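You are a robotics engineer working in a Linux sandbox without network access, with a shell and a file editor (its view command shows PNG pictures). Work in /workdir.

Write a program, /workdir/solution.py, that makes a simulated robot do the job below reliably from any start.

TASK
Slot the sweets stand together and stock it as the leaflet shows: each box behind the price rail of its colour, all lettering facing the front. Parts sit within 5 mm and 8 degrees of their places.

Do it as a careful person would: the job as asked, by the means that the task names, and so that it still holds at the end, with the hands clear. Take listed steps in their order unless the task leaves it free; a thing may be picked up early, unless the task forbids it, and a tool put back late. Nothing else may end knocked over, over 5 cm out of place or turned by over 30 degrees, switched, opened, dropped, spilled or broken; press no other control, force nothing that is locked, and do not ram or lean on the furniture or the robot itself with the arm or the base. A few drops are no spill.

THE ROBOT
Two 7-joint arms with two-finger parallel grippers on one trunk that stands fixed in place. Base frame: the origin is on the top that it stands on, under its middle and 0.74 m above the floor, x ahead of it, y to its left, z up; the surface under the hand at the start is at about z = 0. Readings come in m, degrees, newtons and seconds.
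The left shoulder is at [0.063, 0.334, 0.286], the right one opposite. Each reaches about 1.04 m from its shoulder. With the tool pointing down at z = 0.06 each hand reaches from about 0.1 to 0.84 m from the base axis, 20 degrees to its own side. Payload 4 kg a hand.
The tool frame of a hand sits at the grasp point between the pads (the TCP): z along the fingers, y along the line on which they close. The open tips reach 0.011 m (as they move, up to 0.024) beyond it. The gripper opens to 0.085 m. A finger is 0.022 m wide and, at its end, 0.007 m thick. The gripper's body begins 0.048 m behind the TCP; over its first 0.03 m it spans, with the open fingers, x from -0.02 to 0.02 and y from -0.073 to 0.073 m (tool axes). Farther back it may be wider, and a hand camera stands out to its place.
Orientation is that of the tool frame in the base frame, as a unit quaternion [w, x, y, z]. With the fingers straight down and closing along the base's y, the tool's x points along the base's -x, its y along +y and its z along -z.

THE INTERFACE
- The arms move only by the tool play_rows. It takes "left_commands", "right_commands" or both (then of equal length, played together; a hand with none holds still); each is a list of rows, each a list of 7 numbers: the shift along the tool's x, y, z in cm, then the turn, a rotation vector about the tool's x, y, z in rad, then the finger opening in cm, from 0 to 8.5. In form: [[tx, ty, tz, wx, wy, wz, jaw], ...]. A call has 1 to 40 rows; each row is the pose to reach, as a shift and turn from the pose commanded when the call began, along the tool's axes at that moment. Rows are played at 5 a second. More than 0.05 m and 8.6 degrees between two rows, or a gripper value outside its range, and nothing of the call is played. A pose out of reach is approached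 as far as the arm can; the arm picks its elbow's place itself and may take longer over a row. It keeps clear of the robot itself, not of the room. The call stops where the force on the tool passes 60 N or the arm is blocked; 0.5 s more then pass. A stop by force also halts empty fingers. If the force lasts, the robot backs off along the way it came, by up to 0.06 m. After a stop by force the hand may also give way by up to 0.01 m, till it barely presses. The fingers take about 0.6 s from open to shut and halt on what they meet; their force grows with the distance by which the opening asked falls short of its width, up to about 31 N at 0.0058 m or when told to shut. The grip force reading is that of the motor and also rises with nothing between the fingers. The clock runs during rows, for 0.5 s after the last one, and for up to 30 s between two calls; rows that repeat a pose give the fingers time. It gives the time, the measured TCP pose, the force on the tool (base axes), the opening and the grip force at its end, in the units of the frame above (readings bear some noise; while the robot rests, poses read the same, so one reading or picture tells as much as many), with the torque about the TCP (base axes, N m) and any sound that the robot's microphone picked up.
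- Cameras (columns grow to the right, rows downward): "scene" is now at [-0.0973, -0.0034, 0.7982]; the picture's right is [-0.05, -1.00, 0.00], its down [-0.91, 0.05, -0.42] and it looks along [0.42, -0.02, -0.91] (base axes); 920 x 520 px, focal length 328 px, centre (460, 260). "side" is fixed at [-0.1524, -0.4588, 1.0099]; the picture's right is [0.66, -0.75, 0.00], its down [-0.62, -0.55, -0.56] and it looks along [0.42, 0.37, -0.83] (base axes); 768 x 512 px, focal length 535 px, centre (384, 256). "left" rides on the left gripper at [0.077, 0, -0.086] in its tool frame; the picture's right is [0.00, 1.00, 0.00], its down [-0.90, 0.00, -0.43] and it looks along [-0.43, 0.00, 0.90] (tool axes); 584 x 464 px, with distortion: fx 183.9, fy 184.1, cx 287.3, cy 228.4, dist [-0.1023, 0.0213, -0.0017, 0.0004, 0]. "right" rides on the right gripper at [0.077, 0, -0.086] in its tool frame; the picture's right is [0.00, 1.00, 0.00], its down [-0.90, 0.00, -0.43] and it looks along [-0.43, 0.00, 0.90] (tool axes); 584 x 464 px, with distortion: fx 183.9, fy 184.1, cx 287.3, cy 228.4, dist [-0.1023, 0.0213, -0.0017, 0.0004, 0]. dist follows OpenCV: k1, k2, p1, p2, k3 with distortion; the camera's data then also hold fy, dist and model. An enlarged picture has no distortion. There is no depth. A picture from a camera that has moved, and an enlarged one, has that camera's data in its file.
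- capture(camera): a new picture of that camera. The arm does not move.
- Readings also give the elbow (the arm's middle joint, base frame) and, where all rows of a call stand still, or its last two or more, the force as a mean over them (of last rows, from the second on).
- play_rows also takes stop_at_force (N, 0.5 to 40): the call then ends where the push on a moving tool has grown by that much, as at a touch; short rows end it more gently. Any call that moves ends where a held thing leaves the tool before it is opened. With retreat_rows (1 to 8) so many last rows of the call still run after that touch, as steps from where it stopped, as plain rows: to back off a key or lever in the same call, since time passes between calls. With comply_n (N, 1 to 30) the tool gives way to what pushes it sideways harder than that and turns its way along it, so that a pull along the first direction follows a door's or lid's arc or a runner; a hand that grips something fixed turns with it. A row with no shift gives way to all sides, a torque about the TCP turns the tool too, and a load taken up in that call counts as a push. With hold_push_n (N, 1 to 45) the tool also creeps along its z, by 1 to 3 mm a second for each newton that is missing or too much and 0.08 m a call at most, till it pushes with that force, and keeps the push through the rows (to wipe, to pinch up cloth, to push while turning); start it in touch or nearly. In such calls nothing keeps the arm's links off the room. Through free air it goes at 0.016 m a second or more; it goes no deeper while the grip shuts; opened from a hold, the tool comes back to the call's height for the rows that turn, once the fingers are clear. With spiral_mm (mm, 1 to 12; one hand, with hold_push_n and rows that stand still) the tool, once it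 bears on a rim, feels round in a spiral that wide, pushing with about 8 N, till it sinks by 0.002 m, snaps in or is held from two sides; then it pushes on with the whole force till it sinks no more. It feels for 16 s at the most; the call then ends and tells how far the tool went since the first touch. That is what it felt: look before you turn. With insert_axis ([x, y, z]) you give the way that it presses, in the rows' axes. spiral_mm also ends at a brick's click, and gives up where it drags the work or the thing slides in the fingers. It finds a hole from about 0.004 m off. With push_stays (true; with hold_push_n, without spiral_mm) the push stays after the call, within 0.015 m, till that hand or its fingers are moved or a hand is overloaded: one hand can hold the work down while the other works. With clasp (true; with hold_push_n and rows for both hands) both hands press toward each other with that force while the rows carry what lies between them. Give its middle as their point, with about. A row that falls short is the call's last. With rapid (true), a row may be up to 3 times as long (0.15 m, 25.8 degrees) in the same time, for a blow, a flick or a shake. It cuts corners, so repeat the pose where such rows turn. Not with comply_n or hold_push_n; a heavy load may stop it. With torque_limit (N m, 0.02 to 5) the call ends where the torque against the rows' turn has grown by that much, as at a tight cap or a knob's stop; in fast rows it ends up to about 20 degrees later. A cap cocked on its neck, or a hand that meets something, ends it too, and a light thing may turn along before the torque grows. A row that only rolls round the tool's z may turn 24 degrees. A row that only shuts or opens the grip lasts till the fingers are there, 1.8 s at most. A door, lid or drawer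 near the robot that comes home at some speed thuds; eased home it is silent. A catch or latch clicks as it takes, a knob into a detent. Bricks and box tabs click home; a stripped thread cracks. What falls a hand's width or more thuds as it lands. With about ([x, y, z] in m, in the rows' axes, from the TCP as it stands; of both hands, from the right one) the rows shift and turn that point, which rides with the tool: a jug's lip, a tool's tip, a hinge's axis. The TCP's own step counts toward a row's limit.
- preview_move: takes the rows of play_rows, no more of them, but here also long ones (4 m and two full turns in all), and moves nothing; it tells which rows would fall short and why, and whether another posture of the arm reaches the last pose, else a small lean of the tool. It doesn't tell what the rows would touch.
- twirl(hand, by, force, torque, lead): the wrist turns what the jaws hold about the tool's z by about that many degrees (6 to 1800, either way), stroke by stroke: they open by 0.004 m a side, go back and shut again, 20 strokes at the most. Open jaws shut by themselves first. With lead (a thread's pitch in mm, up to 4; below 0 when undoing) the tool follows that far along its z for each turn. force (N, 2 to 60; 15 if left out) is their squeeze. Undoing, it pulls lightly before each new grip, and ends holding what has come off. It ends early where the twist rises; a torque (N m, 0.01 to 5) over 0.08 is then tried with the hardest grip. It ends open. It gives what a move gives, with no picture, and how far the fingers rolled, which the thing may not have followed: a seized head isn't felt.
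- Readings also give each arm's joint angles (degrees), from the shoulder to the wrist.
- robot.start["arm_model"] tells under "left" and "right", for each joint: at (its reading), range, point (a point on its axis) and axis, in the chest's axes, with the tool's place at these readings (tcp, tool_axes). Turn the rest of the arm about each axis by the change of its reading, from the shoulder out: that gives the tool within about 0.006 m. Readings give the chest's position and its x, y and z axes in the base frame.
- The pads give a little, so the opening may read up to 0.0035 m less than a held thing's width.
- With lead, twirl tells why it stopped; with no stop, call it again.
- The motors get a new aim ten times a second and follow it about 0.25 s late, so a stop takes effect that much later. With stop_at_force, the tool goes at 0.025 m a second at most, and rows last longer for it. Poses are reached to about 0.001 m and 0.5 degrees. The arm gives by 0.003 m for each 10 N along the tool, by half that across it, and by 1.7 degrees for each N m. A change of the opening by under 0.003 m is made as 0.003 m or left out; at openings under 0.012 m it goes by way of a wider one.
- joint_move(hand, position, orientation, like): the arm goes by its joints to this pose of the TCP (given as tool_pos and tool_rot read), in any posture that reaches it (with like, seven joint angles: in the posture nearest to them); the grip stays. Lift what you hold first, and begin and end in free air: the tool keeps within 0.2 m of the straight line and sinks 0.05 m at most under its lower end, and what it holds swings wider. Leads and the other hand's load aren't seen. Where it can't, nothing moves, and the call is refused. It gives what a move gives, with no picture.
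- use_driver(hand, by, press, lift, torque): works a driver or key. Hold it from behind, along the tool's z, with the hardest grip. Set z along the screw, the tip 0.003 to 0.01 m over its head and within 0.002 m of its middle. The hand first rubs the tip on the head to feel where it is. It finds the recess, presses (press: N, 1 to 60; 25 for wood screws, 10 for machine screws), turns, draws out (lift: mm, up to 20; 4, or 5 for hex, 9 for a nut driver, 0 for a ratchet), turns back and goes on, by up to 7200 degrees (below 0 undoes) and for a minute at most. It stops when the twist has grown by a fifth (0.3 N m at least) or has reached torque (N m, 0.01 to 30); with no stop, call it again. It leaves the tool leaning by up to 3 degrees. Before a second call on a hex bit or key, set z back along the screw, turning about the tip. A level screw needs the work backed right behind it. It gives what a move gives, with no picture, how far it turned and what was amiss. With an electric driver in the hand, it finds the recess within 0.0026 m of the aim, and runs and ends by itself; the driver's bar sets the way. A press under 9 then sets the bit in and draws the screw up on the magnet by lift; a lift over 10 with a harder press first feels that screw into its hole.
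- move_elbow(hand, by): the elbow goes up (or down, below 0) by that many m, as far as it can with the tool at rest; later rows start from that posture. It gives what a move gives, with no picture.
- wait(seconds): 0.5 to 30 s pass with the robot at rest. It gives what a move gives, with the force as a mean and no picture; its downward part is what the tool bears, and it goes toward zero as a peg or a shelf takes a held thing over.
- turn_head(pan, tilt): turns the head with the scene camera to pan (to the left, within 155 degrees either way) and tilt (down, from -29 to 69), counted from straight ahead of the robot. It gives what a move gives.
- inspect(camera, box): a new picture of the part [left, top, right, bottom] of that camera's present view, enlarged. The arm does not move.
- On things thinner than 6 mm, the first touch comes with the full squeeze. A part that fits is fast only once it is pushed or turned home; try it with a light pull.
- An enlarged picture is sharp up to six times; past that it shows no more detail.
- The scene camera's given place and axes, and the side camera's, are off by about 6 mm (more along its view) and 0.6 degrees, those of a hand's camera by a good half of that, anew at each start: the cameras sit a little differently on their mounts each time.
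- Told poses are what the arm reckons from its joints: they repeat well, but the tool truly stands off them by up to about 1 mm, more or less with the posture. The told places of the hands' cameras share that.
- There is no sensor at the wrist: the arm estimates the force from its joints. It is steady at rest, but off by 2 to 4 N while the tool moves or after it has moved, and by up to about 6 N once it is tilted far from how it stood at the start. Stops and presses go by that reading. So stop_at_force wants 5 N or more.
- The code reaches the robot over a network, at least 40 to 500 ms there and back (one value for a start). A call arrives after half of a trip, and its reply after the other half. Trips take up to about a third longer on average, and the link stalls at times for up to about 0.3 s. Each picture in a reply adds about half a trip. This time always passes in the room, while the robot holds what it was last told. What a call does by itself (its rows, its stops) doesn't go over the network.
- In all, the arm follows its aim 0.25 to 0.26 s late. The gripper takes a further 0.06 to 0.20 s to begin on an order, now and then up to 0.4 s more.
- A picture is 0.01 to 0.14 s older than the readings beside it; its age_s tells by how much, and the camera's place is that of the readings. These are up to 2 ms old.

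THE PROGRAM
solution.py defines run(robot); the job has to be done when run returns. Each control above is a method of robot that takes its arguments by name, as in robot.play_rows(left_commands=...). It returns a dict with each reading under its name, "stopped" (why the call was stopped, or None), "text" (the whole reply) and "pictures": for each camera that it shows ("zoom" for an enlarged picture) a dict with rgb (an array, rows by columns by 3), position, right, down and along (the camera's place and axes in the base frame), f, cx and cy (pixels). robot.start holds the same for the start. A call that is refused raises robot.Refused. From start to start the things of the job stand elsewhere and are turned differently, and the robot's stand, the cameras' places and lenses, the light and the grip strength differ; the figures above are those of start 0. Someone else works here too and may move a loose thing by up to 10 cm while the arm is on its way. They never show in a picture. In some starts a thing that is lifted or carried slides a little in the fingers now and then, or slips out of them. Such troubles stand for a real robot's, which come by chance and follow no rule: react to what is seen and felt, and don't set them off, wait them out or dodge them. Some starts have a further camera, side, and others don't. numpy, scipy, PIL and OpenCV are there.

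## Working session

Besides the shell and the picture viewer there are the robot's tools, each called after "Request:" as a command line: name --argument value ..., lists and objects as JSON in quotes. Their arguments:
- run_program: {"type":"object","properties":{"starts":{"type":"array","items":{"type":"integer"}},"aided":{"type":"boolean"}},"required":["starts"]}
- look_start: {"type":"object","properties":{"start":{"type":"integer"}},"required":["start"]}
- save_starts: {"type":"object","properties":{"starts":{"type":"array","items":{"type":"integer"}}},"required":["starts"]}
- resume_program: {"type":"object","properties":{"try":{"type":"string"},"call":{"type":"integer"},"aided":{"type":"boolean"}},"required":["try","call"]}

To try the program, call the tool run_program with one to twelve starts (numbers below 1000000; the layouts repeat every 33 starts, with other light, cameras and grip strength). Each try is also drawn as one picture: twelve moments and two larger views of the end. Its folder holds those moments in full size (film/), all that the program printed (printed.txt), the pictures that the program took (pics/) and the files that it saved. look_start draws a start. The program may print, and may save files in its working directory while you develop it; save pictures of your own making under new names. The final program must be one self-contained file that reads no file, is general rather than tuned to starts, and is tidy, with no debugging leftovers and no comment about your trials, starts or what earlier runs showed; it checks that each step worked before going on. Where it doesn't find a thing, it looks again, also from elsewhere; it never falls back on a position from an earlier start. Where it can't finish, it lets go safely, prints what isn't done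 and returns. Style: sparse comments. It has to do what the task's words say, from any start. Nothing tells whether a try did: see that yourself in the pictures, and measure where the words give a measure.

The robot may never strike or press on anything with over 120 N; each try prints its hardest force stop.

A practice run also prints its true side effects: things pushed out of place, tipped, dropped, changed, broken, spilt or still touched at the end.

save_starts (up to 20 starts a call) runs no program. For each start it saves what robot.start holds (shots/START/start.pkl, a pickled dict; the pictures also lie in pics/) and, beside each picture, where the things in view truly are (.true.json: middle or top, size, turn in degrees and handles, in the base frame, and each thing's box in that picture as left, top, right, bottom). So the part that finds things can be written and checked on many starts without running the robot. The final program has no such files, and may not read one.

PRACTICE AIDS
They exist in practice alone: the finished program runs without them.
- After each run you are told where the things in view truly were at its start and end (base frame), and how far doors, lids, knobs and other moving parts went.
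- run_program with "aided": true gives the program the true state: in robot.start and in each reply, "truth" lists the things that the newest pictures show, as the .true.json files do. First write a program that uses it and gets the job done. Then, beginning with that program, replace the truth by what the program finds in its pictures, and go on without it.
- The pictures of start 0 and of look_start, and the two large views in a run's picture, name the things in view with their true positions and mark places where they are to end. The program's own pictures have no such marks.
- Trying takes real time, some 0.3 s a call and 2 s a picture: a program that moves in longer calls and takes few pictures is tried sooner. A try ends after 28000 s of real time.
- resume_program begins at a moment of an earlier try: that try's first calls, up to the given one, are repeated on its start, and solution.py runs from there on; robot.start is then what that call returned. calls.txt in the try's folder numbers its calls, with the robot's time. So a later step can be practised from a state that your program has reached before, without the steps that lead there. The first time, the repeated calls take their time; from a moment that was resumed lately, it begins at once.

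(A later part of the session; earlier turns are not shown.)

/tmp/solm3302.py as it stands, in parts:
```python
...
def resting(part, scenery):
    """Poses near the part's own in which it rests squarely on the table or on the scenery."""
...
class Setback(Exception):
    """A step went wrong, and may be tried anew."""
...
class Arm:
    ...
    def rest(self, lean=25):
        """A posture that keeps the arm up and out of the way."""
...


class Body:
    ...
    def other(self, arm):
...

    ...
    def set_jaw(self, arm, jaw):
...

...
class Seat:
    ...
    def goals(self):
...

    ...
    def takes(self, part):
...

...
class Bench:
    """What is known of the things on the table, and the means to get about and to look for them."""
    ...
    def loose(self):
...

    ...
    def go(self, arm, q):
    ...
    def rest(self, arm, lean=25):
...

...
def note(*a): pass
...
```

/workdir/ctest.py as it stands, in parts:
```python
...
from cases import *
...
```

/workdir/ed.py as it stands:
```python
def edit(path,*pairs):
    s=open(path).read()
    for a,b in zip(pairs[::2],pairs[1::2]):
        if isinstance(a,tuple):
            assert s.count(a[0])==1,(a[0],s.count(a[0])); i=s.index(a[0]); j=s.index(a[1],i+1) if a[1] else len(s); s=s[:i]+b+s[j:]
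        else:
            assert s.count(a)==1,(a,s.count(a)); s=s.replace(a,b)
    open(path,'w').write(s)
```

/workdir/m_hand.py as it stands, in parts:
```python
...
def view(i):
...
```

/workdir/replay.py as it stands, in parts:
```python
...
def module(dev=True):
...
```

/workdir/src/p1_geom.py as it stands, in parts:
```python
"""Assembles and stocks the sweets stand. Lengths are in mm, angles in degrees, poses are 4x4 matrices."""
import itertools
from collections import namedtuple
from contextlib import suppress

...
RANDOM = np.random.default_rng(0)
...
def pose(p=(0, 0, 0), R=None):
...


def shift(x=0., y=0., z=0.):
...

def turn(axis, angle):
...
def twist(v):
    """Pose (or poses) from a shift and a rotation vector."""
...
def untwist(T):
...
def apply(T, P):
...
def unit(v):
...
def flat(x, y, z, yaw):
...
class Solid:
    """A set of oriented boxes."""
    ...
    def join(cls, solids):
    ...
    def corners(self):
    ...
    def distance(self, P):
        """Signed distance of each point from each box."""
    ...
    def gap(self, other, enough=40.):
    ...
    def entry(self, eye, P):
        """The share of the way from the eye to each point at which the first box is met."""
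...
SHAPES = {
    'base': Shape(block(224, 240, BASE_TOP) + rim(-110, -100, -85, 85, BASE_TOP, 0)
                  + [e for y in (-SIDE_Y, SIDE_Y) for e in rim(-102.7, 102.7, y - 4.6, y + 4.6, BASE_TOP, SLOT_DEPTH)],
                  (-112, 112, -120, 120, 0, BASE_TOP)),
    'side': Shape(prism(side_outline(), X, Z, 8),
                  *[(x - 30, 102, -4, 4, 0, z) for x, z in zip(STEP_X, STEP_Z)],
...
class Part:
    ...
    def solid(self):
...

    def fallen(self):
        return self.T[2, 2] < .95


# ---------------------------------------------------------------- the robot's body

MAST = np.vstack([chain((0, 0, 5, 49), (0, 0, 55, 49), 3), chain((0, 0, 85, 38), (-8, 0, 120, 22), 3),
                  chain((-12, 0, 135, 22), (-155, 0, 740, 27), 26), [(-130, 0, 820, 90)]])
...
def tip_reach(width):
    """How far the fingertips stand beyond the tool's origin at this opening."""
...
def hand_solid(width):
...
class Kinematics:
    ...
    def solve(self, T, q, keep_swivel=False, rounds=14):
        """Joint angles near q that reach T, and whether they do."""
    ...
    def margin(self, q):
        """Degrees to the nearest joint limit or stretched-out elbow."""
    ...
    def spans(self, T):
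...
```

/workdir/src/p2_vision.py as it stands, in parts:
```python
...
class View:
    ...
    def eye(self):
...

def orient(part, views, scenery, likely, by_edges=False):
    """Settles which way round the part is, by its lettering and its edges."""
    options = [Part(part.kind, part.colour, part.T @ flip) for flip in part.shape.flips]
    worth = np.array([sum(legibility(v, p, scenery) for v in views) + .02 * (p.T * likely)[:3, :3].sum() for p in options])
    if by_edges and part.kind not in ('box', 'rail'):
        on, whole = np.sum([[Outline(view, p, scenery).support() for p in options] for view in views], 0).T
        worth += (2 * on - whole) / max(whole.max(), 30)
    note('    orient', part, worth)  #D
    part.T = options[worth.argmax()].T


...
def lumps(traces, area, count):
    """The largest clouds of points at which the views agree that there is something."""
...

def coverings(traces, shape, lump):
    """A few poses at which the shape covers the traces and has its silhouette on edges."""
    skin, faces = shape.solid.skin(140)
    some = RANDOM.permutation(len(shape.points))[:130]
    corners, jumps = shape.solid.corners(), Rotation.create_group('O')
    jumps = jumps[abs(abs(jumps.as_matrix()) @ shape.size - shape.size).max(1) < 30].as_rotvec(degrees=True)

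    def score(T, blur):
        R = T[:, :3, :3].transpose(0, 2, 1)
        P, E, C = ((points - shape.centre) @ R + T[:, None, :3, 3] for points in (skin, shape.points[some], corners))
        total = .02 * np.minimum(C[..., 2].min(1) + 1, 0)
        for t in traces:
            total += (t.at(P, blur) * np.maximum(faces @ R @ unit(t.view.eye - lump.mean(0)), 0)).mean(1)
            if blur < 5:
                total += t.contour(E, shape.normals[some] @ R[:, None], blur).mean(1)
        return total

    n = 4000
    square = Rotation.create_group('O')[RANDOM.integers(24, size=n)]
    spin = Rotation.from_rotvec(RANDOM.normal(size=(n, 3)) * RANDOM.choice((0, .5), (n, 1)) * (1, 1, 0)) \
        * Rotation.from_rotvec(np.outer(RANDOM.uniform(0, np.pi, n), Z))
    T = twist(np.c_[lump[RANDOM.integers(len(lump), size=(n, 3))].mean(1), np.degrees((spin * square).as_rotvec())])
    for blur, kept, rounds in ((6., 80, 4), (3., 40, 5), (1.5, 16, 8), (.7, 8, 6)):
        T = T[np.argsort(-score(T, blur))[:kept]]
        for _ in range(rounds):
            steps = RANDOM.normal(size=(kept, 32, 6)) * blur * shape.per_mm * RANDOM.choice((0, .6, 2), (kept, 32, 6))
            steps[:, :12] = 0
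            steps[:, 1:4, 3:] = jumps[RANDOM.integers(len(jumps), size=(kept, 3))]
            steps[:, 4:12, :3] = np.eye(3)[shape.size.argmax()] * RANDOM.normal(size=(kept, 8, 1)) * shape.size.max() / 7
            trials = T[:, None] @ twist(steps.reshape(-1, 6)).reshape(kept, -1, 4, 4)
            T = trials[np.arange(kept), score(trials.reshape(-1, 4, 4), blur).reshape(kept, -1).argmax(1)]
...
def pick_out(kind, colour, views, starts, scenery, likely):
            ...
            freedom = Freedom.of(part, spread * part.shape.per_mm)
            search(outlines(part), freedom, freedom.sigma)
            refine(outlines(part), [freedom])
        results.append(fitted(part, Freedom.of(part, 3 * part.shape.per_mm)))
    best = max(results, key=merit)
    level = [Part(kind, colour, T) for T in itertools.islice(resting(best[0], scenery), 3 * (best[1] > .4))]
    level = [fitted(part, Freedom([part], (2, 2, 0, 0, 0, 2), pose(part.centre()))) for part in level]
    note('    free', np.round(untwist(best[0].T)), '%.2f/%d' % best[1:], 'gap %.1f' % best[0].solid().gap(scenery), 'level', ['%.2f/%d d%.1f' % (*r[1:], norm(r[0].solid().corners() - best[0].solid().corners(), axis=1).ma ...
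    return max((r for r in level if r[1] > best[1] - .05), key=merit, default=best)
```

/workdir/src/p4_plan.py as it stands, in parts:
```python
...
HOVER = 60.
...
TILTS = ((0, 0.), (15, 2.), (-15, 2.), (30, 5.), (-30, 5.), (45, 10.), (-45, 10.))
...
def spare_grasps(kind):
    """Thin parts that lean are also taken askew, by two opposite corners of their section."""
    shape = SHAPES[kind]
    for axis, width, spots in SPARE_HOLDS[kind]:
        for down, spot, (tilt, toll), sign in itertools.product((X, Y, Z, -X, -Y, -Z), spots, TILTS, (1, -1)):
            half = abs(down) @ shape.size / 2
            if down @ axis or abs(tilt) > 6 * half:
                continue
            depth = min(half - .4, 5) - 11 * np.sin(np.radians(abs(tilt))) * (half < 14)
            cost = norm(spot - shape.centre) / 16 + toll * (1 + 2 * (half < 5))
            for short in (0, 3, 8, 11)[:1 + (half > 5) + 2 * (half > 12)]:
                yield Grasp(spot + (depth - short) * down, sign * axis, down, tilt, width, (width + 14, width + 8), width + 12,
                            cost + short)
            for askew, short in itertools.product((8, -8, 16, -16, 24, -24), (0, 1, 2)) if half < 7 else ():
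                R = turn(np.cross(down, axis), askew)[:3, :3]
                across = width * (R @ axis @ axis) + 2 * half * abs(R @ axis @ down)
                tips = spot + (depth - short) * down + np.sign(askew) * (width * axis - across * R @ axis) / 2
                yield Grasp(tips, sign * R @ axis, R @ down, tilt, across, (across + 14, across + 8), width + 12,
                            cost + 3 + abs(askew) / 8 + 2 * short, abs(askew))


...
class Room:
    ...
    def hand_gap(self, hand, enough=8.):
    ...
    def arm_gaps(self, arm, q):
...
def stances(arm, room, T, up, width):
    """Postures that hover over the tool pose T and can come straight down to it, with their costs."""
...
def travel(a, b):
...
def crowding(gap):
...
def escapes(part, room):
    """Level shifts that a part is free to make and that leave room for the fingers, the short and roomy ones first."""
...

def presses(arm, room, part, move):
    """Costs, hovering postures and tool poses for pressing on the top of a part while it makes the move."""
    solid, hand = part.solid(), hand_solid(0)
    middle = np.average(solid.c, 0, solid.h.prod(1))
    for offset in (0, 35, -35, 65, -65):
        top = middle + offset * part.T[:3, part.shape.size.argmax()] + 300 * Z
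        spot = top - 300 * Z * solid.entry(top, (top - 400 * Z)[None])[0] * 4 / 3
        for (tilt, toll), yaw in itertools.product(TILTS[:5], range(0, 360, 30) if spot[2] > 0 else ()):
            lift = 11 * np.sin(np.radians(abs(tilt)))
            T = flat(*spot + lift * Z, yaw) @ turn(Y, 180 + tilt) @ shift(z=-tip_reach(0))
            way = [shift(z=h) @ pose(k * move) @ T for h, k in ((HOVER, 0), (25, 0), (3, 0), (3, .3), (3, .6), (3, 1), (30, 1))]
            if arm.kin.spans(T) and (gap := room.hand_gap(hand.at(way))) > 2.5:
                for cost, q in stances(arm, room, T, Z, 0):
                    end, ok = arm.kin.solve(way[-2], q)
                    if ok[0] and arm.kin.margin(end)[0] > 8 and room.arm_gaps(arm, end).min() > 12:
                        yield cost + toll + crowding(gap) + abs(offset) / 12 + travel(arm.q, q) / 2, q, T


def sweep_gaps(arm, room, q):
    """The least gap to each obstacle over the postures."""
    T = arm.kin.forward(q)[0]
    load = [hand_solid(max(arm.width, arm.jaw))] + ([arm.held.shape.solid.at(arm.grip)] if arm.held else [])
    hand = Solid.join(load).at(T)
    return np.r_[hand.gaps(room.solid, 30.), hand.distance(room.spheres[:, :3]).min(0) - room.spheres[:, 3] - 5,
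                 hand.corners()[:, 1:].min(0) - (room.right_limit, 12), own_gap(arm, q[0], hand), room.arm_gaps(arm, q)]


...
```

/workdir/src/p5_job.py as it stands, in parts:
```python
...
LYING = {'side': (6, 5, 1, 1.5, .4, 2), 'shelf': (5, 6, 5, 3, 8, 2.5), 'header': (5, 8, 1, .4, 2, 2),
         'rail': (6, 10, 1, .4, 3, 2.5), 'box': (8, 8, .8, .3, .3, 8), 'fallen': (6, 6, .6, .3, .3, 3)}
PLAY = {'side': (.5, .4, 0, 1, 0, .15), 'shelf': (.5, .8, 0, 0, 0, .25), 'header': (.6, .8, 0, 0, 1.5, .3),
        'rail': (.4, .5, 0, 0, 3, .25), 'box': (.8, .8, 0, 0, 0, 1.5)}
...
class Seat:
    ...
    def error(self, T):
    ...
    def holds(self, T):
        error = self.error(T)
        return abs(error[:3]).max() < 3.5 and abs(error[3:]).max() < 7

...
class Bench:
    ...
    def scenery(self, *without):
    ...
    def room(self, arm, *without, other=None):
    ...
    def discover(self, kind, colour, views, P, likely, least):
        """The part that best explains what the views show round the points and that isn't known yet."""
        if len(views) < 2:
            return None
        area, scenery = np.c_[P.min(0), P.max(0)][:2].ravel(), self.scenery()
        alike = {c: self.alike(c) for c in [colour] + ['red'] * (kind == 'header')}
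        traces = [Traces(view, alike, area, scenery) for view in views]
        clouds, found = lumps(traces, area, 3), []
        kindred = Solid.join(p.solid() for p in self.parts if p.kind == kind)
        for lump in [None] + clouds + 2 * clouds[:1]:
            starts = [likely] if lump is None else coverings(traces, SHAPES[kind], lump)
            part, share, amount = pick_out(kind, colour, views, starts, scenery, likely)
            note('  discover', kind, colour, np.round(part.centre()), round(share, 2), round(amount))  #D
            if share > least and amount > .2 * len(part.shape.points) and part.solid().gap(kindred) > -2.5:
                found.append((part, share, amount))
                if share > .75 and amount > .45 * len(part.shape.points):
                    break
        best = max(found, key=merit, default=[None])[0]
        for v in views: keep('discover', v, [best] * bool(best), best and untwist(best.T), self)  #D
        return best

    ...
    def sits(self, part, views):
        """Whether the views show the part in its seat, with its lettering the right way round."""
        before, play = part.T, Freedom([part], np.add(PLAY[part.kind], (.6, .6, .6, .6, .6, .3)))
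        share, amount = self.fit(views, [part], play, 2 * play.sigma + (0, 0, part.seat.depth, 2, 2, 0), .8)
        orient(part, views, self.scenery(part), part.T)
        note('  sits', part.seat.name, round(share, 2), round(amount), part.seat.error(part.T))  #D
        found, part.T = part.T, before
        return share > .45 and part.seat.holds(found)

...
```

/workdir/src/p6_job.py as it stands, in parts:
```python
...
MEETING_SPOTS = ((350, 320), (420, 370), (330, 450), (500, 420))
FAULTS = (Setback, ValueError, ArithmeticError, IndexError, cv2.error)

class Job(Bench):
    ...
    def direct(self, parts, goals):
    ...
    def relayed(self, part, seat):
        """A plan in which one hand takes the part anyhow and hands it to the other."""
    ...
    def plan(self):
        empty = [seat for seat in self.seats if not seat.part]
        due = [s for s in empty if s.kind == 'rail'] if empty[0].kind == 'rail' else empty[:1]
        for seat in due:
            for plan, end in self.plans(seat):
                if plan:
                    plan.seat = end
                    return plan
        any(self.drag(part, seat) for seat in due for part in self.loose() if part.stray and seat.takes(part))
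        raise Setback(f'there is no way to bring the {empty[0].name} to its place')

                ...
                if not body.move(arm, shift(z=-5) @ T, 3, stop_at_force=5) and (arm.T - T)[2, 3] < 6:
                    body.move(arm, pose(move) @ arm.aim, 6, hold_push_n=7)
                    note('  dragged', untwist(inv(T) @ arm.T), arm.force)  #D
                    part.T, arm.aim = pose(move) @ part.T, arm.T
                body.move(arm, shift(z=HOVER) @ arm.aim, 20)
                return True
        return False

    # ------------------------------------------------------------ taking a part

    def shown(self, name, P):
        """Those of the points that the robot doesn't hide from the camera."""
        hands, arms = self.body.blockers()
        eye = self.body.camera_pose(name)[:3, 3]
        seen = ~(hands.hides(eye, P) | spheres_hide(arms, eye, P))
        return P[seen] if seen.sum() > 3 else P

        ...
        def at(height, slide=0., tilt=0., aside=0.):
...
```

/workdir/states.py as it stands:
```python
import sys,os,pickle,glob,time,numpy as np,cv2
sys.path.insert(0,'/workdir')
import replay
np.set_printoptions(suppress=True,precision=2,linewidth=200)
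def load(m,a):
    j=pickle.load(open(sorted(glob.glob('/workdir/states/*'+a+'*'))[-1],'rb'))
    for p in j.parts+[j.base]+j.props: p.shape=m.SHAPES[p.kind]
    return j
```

View /workdir/m.png

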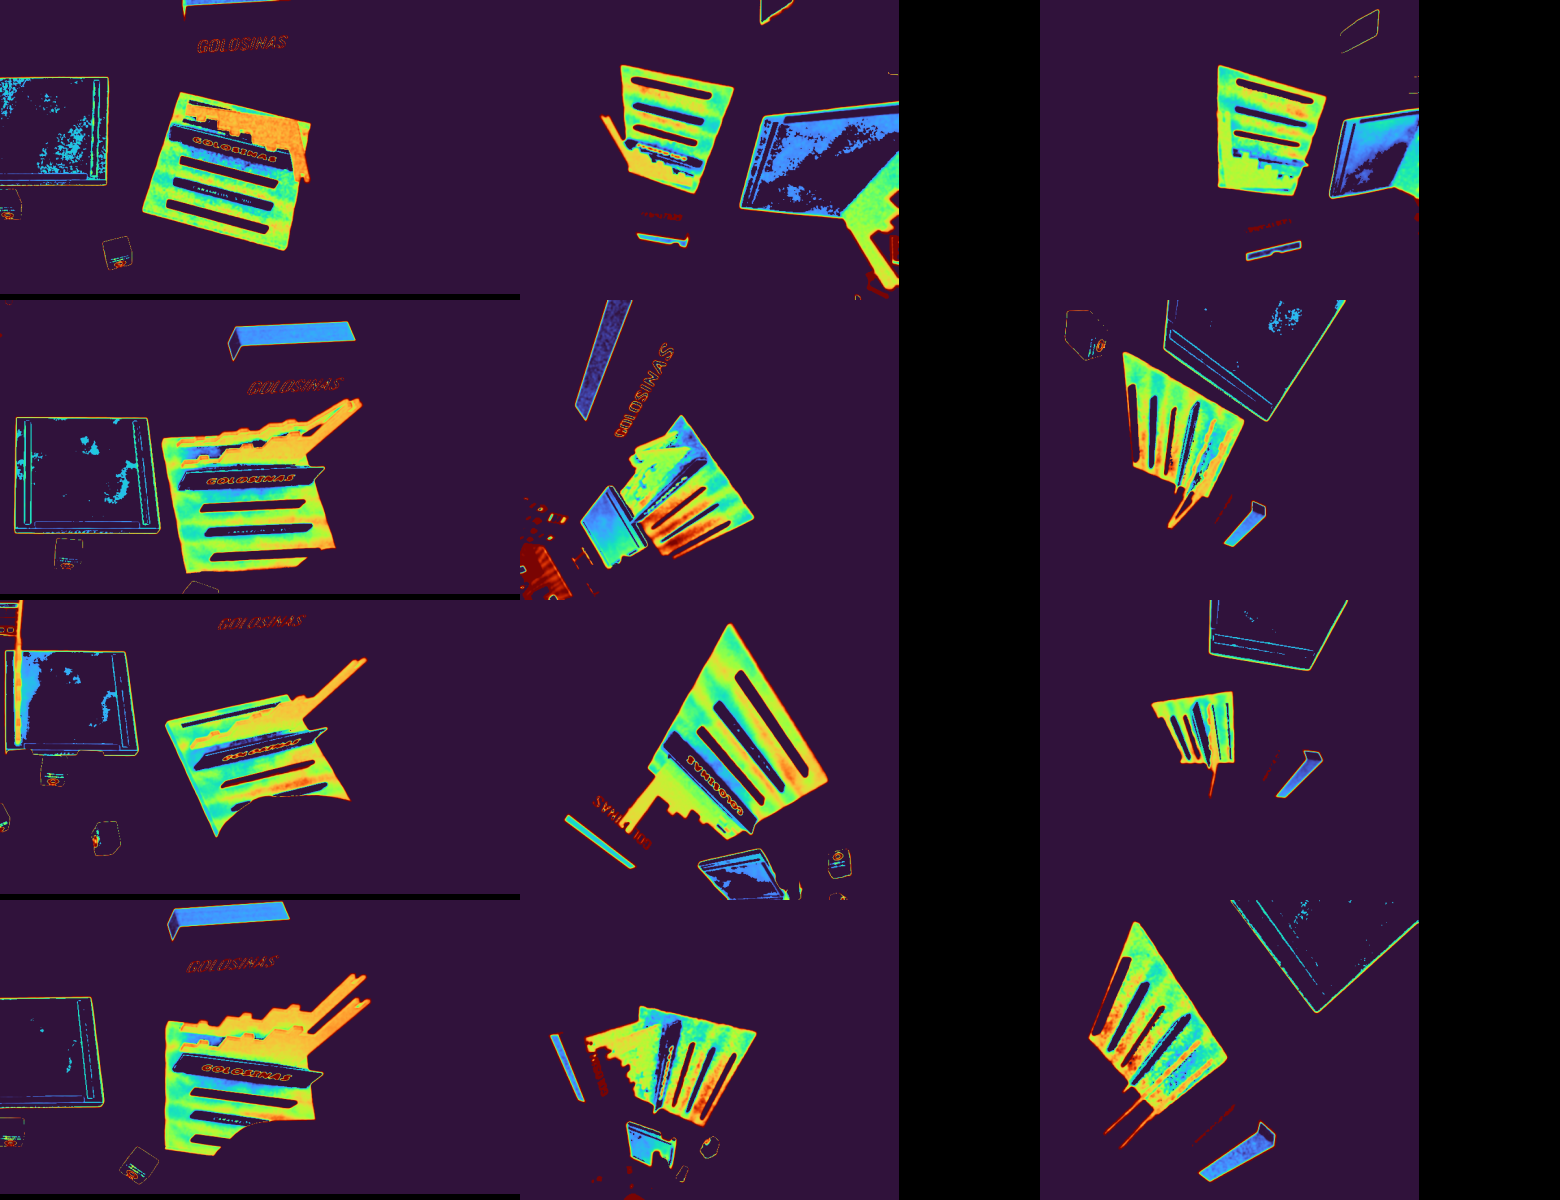

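```bash
cd /workdir && export OMP_NUM_THREADS=1; PYTHONPATH=/workdir python3 - <<'E'
from ed import edit
edit('src/p2_vision.py',
('def coverings(traces, shape, lump):', '    skin, faces'), '''def strewn(lump, count=4000):
    """Poses of a part's middle in the lump, turned anyhow but mostly square to the table."""
    square = Rotation.create_group('O')[RANDOM.integers(24, size=count)]
    spin = Rotation.from_rotvec(RANDOM.normal(size=(count, 3)) * RANDOM.choice((0, .5), (count, 1)) * (1, 1, 0)) \\
        * Rotation.from_rotvec(np.outer(RANDOM.uniform(0, np.pi, count), Z))
    return twist(np.c_[lump[RANDOM.integers(len(lump), size=(count, 3))].mean(1), np.degrees((spin * square).as_rotvec())])


def toppled(shape, last, count=4000):
    """Poses of a part's middle after it has come straight down from the last pose and rolled over."""
    roll = np.outer(RANDOM.uniform(-100, 100, count), np.eye(6)[3 + shape.size[:2].argmax()])
    T = pose(last[:3, 3]) @ twist(RANDOM.normal(size=(count, 6)) * (22, 22, 0, 3, 3, 10)) @ pose(R=last[:3, :3]) @ twist(roll)
    T[:, 2, 3] = RANDOM.uniform(0, 25, count) - (T[:, 2, :3] @ shape.solid.corners().T).min(1)
    return T @ pose(shape.centre)


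def coverings(traces, shape, T):
    """From many poses of its middle, a few at which the shape covers the traces and has its silhouette on edges."""
''',
"    corners, jumps = shape.solid.corners(), Rotation.create_group('O')\n",
"    corners, jumps, middle = shape.solid.corners(), Rotation.create_group('O'), T[:, :3, 3].mean(0)\n",
"unit(t.view.eye - lump.mean(0))", "unit(t.view.eye - middle)",
("    n = 4000\n", "    for blur, kept, rounds"), "",
"""def orient(part, views, scenery, likely, by_edges=False):""", """def orient(part, views, scenery, likely, by_edges=False, trust=.02):""",
"+ .02 * (p.T * likely)[:3, :3].sum() for p in options])", "+ trust * (p.T * likely)[:3, :3].sum() for p in options])",
"    return max((r for r in level if r[1] > best[1] - .05), key=merit, default=best)",
"""    sunk = max(0, -best[0].solid().gap(scenery), -best[0].solid().corners()[:, 2].min())
    return max((r for r in level if r[2] > best[2] * (.95 - .06 * sunk)), key=merit, default=best)""")
edit('src/p5_job.py',
"""        for lump in [None] + clouds + 2 * clouds[:1]:
            starts = [likely] if lump is None else coverings(traces, SHAPES[kind], lump)
""", """        shape, clouds = SHAPES[kind], lumps(traces, area, 3)
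        seeds = [strewn(lump) for lump in clouds + 2 * clouds[:1]]
        if norm(likely[:2, 3] - P.mean(0)[:2]) < 150:
            seeds[1:1] = [toppled(shape, likely) for _ in range(3)]
        for poses in [None] + seeds:
            starts = [likely] if poses is None else coverings(traces, shape, poses)
""", "        clouds, found = lumps(traces, area, 3), []\n        kindred = Solid.join(p.solid() for p in self.parts if p.kind == kind)\n",
"        kindred, found = [p for p in self.parts if p.kind == kind], []\n",
"part.solid().gap(kindred) > -2.5:", "not any(part.doubles(p) for p in kindred):",
"orient(part, views, self.scenery(part), part.T)\n        note('  sits'", "orient(part, views, self.scenery(part), part.T, trust=.06)\n        note('  sits'",
"return abs(error[:3]).max() < 3.5 and abs(error[3:]).max() < 7", "return abs(error[:3]).max() < 3.5 and (abs(error[3:]) < 7 + 2 * np.array(PLAY[self.kind][3:])).all()",
"'fallen': (6, 6, .6, .3, .3, 3)", "'fallen': (6, 6, 0, 0, 0, 3)")
edit('src/p1_geom.py', """    def fallen(self):
        return self.T[2, 2] < .95
""", """    def fallen(self):
        return self.T[2, 2] < .95

    def doubles(self, other):
        \"\"\"Whether the two take up much the same room.\"\"\"
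        return np.mean(other.solid().distance(apply(self.T, self.shape.points)).min(0) < 3) > .3
""")
E
grep -n "def discover" -A24 src/p5_job.py | head -5; python3 ctest.py 4 015_start82_072_1 015_start79_051_1 015_start78_077_1
```

```text
466:    def discover(self, kind, colour, views, P, likely, least):
467-        """The part that best explains what the views show round the points and that isn't known yet."""
468-        if len(views) < 2:
469-            return None
470-        area, scenery = np.c_[P.min(0), P.max(0)][:2].ravel(), self.scenery()
015_start82_072_1 side 12s [ 356 -191  68] [-0.  0.9 0.5] 0.80 (0.08) | [ 356 -191  68] [-0.  0.9 0.5] 0.80 (0.11) | [ 356 -191  68] [-0.  0.9 0.5] 0.80 (0.13) | [ 356 -191  68] [-0.  0.9 0.5] 0.80 (0.10)
015_start79_051_1 side 6s [ 399 -362 108] [-0.  0.3 1. ] 0.77 (0.07) | [ 399 -362 108] [-0.  0.3 1. ] 0.77 (0.06) | [ 399 -362 108] [-0.  0.3 1. ] 0.77 (0.07) | [ 399 -362 108] [-0.  0.3 1. ] 0.78 (0.08)
015_start78_077_1 side 8s [ 338 -456 118] [-0. 0. 1.] 0.75 (0.16) | [ 338 -456 118] [-0. 0. 1.] 0.75 (0.16) | [ 338 -456 117] [-0. 0. 1.] 0.77 (0.15) | [ 338 -456 118] [-0. 0. 1.] 0.76 (0.15)
```

```bash
cd /workdir && export OMP_NUM_THREADS=1; PYTHONPATH=/workdir python3 - <<'E'
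from ed import edit
edit('src/p1_geom.py', "        return np.mean(other.solid().distance(apply(self.T, self.shape.points)).min(0) < 3) > .3\n",
"""        shared = other.solid().distance(apply(self.T, self.shape.points)).min(0) < 3
        return self.solid().gap(other.solid()) < -2.5 and shared.mean() > .25
""", "import itertools\n", "import itertools\nimport time\n")
edit('src/p4_plan.py',
"for short in (0, 3, 8, 11)[:1 + (half > 5) + 2 * (half > 12)]:", "for short in (0, 3, 8, 11) if half > 12 else (0, 3 if half > 5 else 1.2):",
"""                            cost + short)
""", """                            cost + short * (1 + 4 * (half < 5)))
""",
("def presses(arm, room, part, move):", "def sweep_gaps"), '''def presses(arm, room, part, move):
    """Costs, hovering postures and tool poses for pressing on the top of a part while it makes the move."""
    solid, hand, found = part.solid(), hand_solid(0), []
    middle, along = np.average(solid.c, 0, solid.h.prod(1)), part.T[:3, part.shape.size.argmax()]
    for offset, aside in itertools.product((0, 35, -35, 65, -65), (0, 7, -7)):
        top = middle + offset * along + aside * unit(np.cross(Z, along)) + 300 * Z
        spot = top - 400 * Z * solid.entry(top, (top - 400 * Z)[None])[0]
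        for (tilt, toll), yaw in itertools.product(TILTS[:5], range(0, 360, 30) if spot[2] > 0 else ()):
            lift = 11 * np.sin(np.radians(abs(tilt)))
            T = flat(*spot + lift * Z, yaw + np.degrees(np.arctan2(*along[1::-1]))) @ turn(Y, 180 + tilt) @ shift(z=-tip_reach(0))
            way = [shift(z=h) @ pose(k * move) @ T for h, k in ((HOVER, 0), (25, 0), (3, 0), (3, .3), (3, .6), (3, 1), (30, 1))]
            if arm.kin.spans(T) and (gap := room.hand_gap(hand.at(way))) > 2.5:
                for cost, q in stances(arm, room, T, Z, 0):
                    end, ok = arm.kin.solve(way[-2], q)
                    if ok[0] and arm.kin.margin(end)[0] > 8 and room.arm_gaps(arm, end).min() > 12:
                        found.append((cost + toll + crowding(gap) + abs(offset) / 12 + travel(arm.q, q) / 2, q, T))
        if len(found) > 20:
            break
    return found


''')
edit('src/p6_job.py',
("        any(self.drag(part, seat) for seat in due", "    # ------------------------------------------------------------ taking a part"), '''        for part, seat in itertools.product(self.loose(), due):
            if part.stray and seat.takes(part):
                self.handled = part
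                self.drag(part, seat)
                break
        raise Setback(f'there is no way to bring the {empty[0].name} to its place')

    def drag(self, part, seat):
        """Draws a part that offers no hold into the open, with the shut fingertips pressed on it."""
        body, lying, began = self.body, part.T, time.process_time()
        rooms = {arm: self.room(arm, part, other=body.other(arm).rest()) for arm in body.arms}
        for move in escapes(part, rooms[body.arms[0]]):
            if time.process_time() - began > PATIENCE:
                return
            part.T = pose(move) @ lying
            useful = self.direct([part], seat.goals()) or self.relayed(part, seat)
            part.T = lying
            options = [(*way, arm) for arm in body.arms if useful for way in presses(arm, rooms[arm], part, move)]
            if options:
                _, q, T, arm = min(options, key=lambda o: o[0])
                note('drag', part, arm.name, move, np.round(untwist(T)))  #D
                self.rest(body.other(arm))
                body.set_jaw(arm, 0)
                self.go(arm, q)
                body.move(arm, shift(z=12) @ T)
                if not body.move(arm, shift(z=-5) @ T, 3, stop_at_force=5) and (arm.T - T)[2, 3] < 6:
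                    body.move(arm, pose(move) @ arm.aim, 6, hold_push_n=7)
                    note('  dragged', untwist(inv(T) @ arm.T), arm.force)  #D
                    part.T, arm.aim = pose(move) @ part.T, arm.T
                body.move(arm, shift(z=HOVER) @ arm.aim, 20)
                return

''', "FAULTS = (", "PATIENCE = 90.\nFAULTS = (")
E
cat > t_plans.py <<'E'
from states import *
os.chdir('/tmp'); m=replay.module(False)
class Moved(BaseException): pass
def nomove(*a,**k): raise Moved
m.Bench.rest=nomove
L=[]; m.note=lambda *a: L.append(a)
for a in sys.argv[1:]:
  for f in sorted(glob.glob('/workdir/states/*'+a+'*')):
    j=load(m,os.path.basename(f)); t=time.time(); L.clear()
    for p in j.loose():
        if p.stray:
            lv=list(m.resting(p,j.scenery(p)))
            if lv and p.kind!='shelf': p.T=lv[0]
    try: p=j.plan(); r='%s %s %s cost %.1f w %.0f askew %d %s'%(p.part,p.arm.name,p.seat and p.seat.name,p.cost,p.grasp.width,p.grasp.askew,'RELAY'*(p.way.goal is None))
    except Moved: r=str(L[-1][:4])
    except m.Setback as e: r=str(e)
    print(os.path.basename(f)[4:-4],[str(p) for p in j.loose() if p.stray],r,'%.0fs'%(time.time()-t),flush=True)
E
timeout 550 python3 t_plans.py 83_337 70_241 70_267 70_290 70_420 70_445
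```

```text
start83_337 ['red rail'] red rail left red rail cost 25.1 w 26 askew 0 RELAY 1s
start70_241 ['yellow header'] yellow header right header cost 11.0 w 62 askew 0 RELAY 2s
start70_267 ['yellow header'] yellow header right header cost 11.0 w 62 askew 0 RELAY 2s
start70_290 ['yellow header'] yellow header right header cost 11.1 w 62 askew 0 RELAY 2s
start70_420 ['blue rail'] blue rail left blue rail cost 13.9 w 26 askew 0 RELAY 2s
```

```bash
cd /workdir; ps aux | grep -E "python|cases" | grep -v grep; ls states | tr '\n' ' '; echo; ls cases | wc -l; wc -l src/*.py; ls runs
```

```text
agent     3198  0.0  0.0   7696  3192 ?        S    06:42   0:00 timeout 900 python3 cases_make.py runs/015_start70 old/sol015.py 449
agent     3249  0.0  0.0   3528  2384 ?        S    06:43   0:00 xargs -P1 -L1 bash -c timeout 500 python3 cases_make.py runs/015_start$0 old/sol015.py $1 >/dev/null 2>&1
agent     3252  0.0  0.1   5260  4248 ?        S    06:43   0:00 bash -c timeout 500 python3 cases_make.py runs/015_start$0 old/sol015.py $1 >/dev/null 2>&1 76 700
agent     3253  0.0  0.0   7696  3184 ?        S    06:43   0:00 timeout 500 python3 cases_make.py runs/015_start76 old/sol015.py 700
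015_start70_061.pkl 015_start70_167.pkl 015_start70_241.pkl 015_start70_267.pkl 015_start70_290.pkl 015_start70_316.pkl 015_start70_380.pkl 015_start70_400.pkl 015_start70_420.pkl 015_start76_060.pkl 015_start76_141.pkl 015_start76_233.pkl 015_start76_248.pkl 015_start76_274.pkl 015_start76_300.pkl 015_start76_407.pkl 015_start76_476.pkl 015_start76_683.pkl 015_start78_086.pkl 015_start78_135.pkl 015_start78_227.pkl 015_start78_338.pkl 015_start78_379.pkl 015_start78_447.pkl 015_start78_601.pkl 015_start83_059.pkl 015_start83_179.pkl 015_start83_229.pkl 015_start83_337.pkl 015_start83_339.pkl 015_start83_341.pkl 015_start83_343.pkl 
126
    41 src/dev.py
   403 src/p1_geom.py
   546 src/p2_vision.py
   135 src/p3_robot.py
   312 src/p4_plan.py
   543 src/p5_job.py
   559 src/p6_job.py
     8 src/p9_run.py
  2547 total
002_start0
003_start0
004_start7
005_start7
006_start7
007_start0
007_start4
008_start10
008_start12
008_start16
008_start2
009_start1
009_start10
009_start12
009_start16
009_start2
009_start3
010_start33
010_start35
010_start36
010_start37
010_start38
010_start39
010_start40
010_start41
010_start42
010_start44
010_start46
010_start48
011_start33
011_start35
011_start36
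011_start37
011_start38
011_start39
011_start40
011_start41
011_start42
011_start44
011_start46
011_start48
012_start66
012_start69
012_start73
012_start77
013_start67
013_start68
013_start70
013_start71
013_start72
013_start74
014_start36
014_start46
014_start67
014_start70
015_start67
015_start68
015_start70
015_start71
015_start75
015_start76
015_start78
015_start79
015_start80
015_start81
015_start82
015_start83
```

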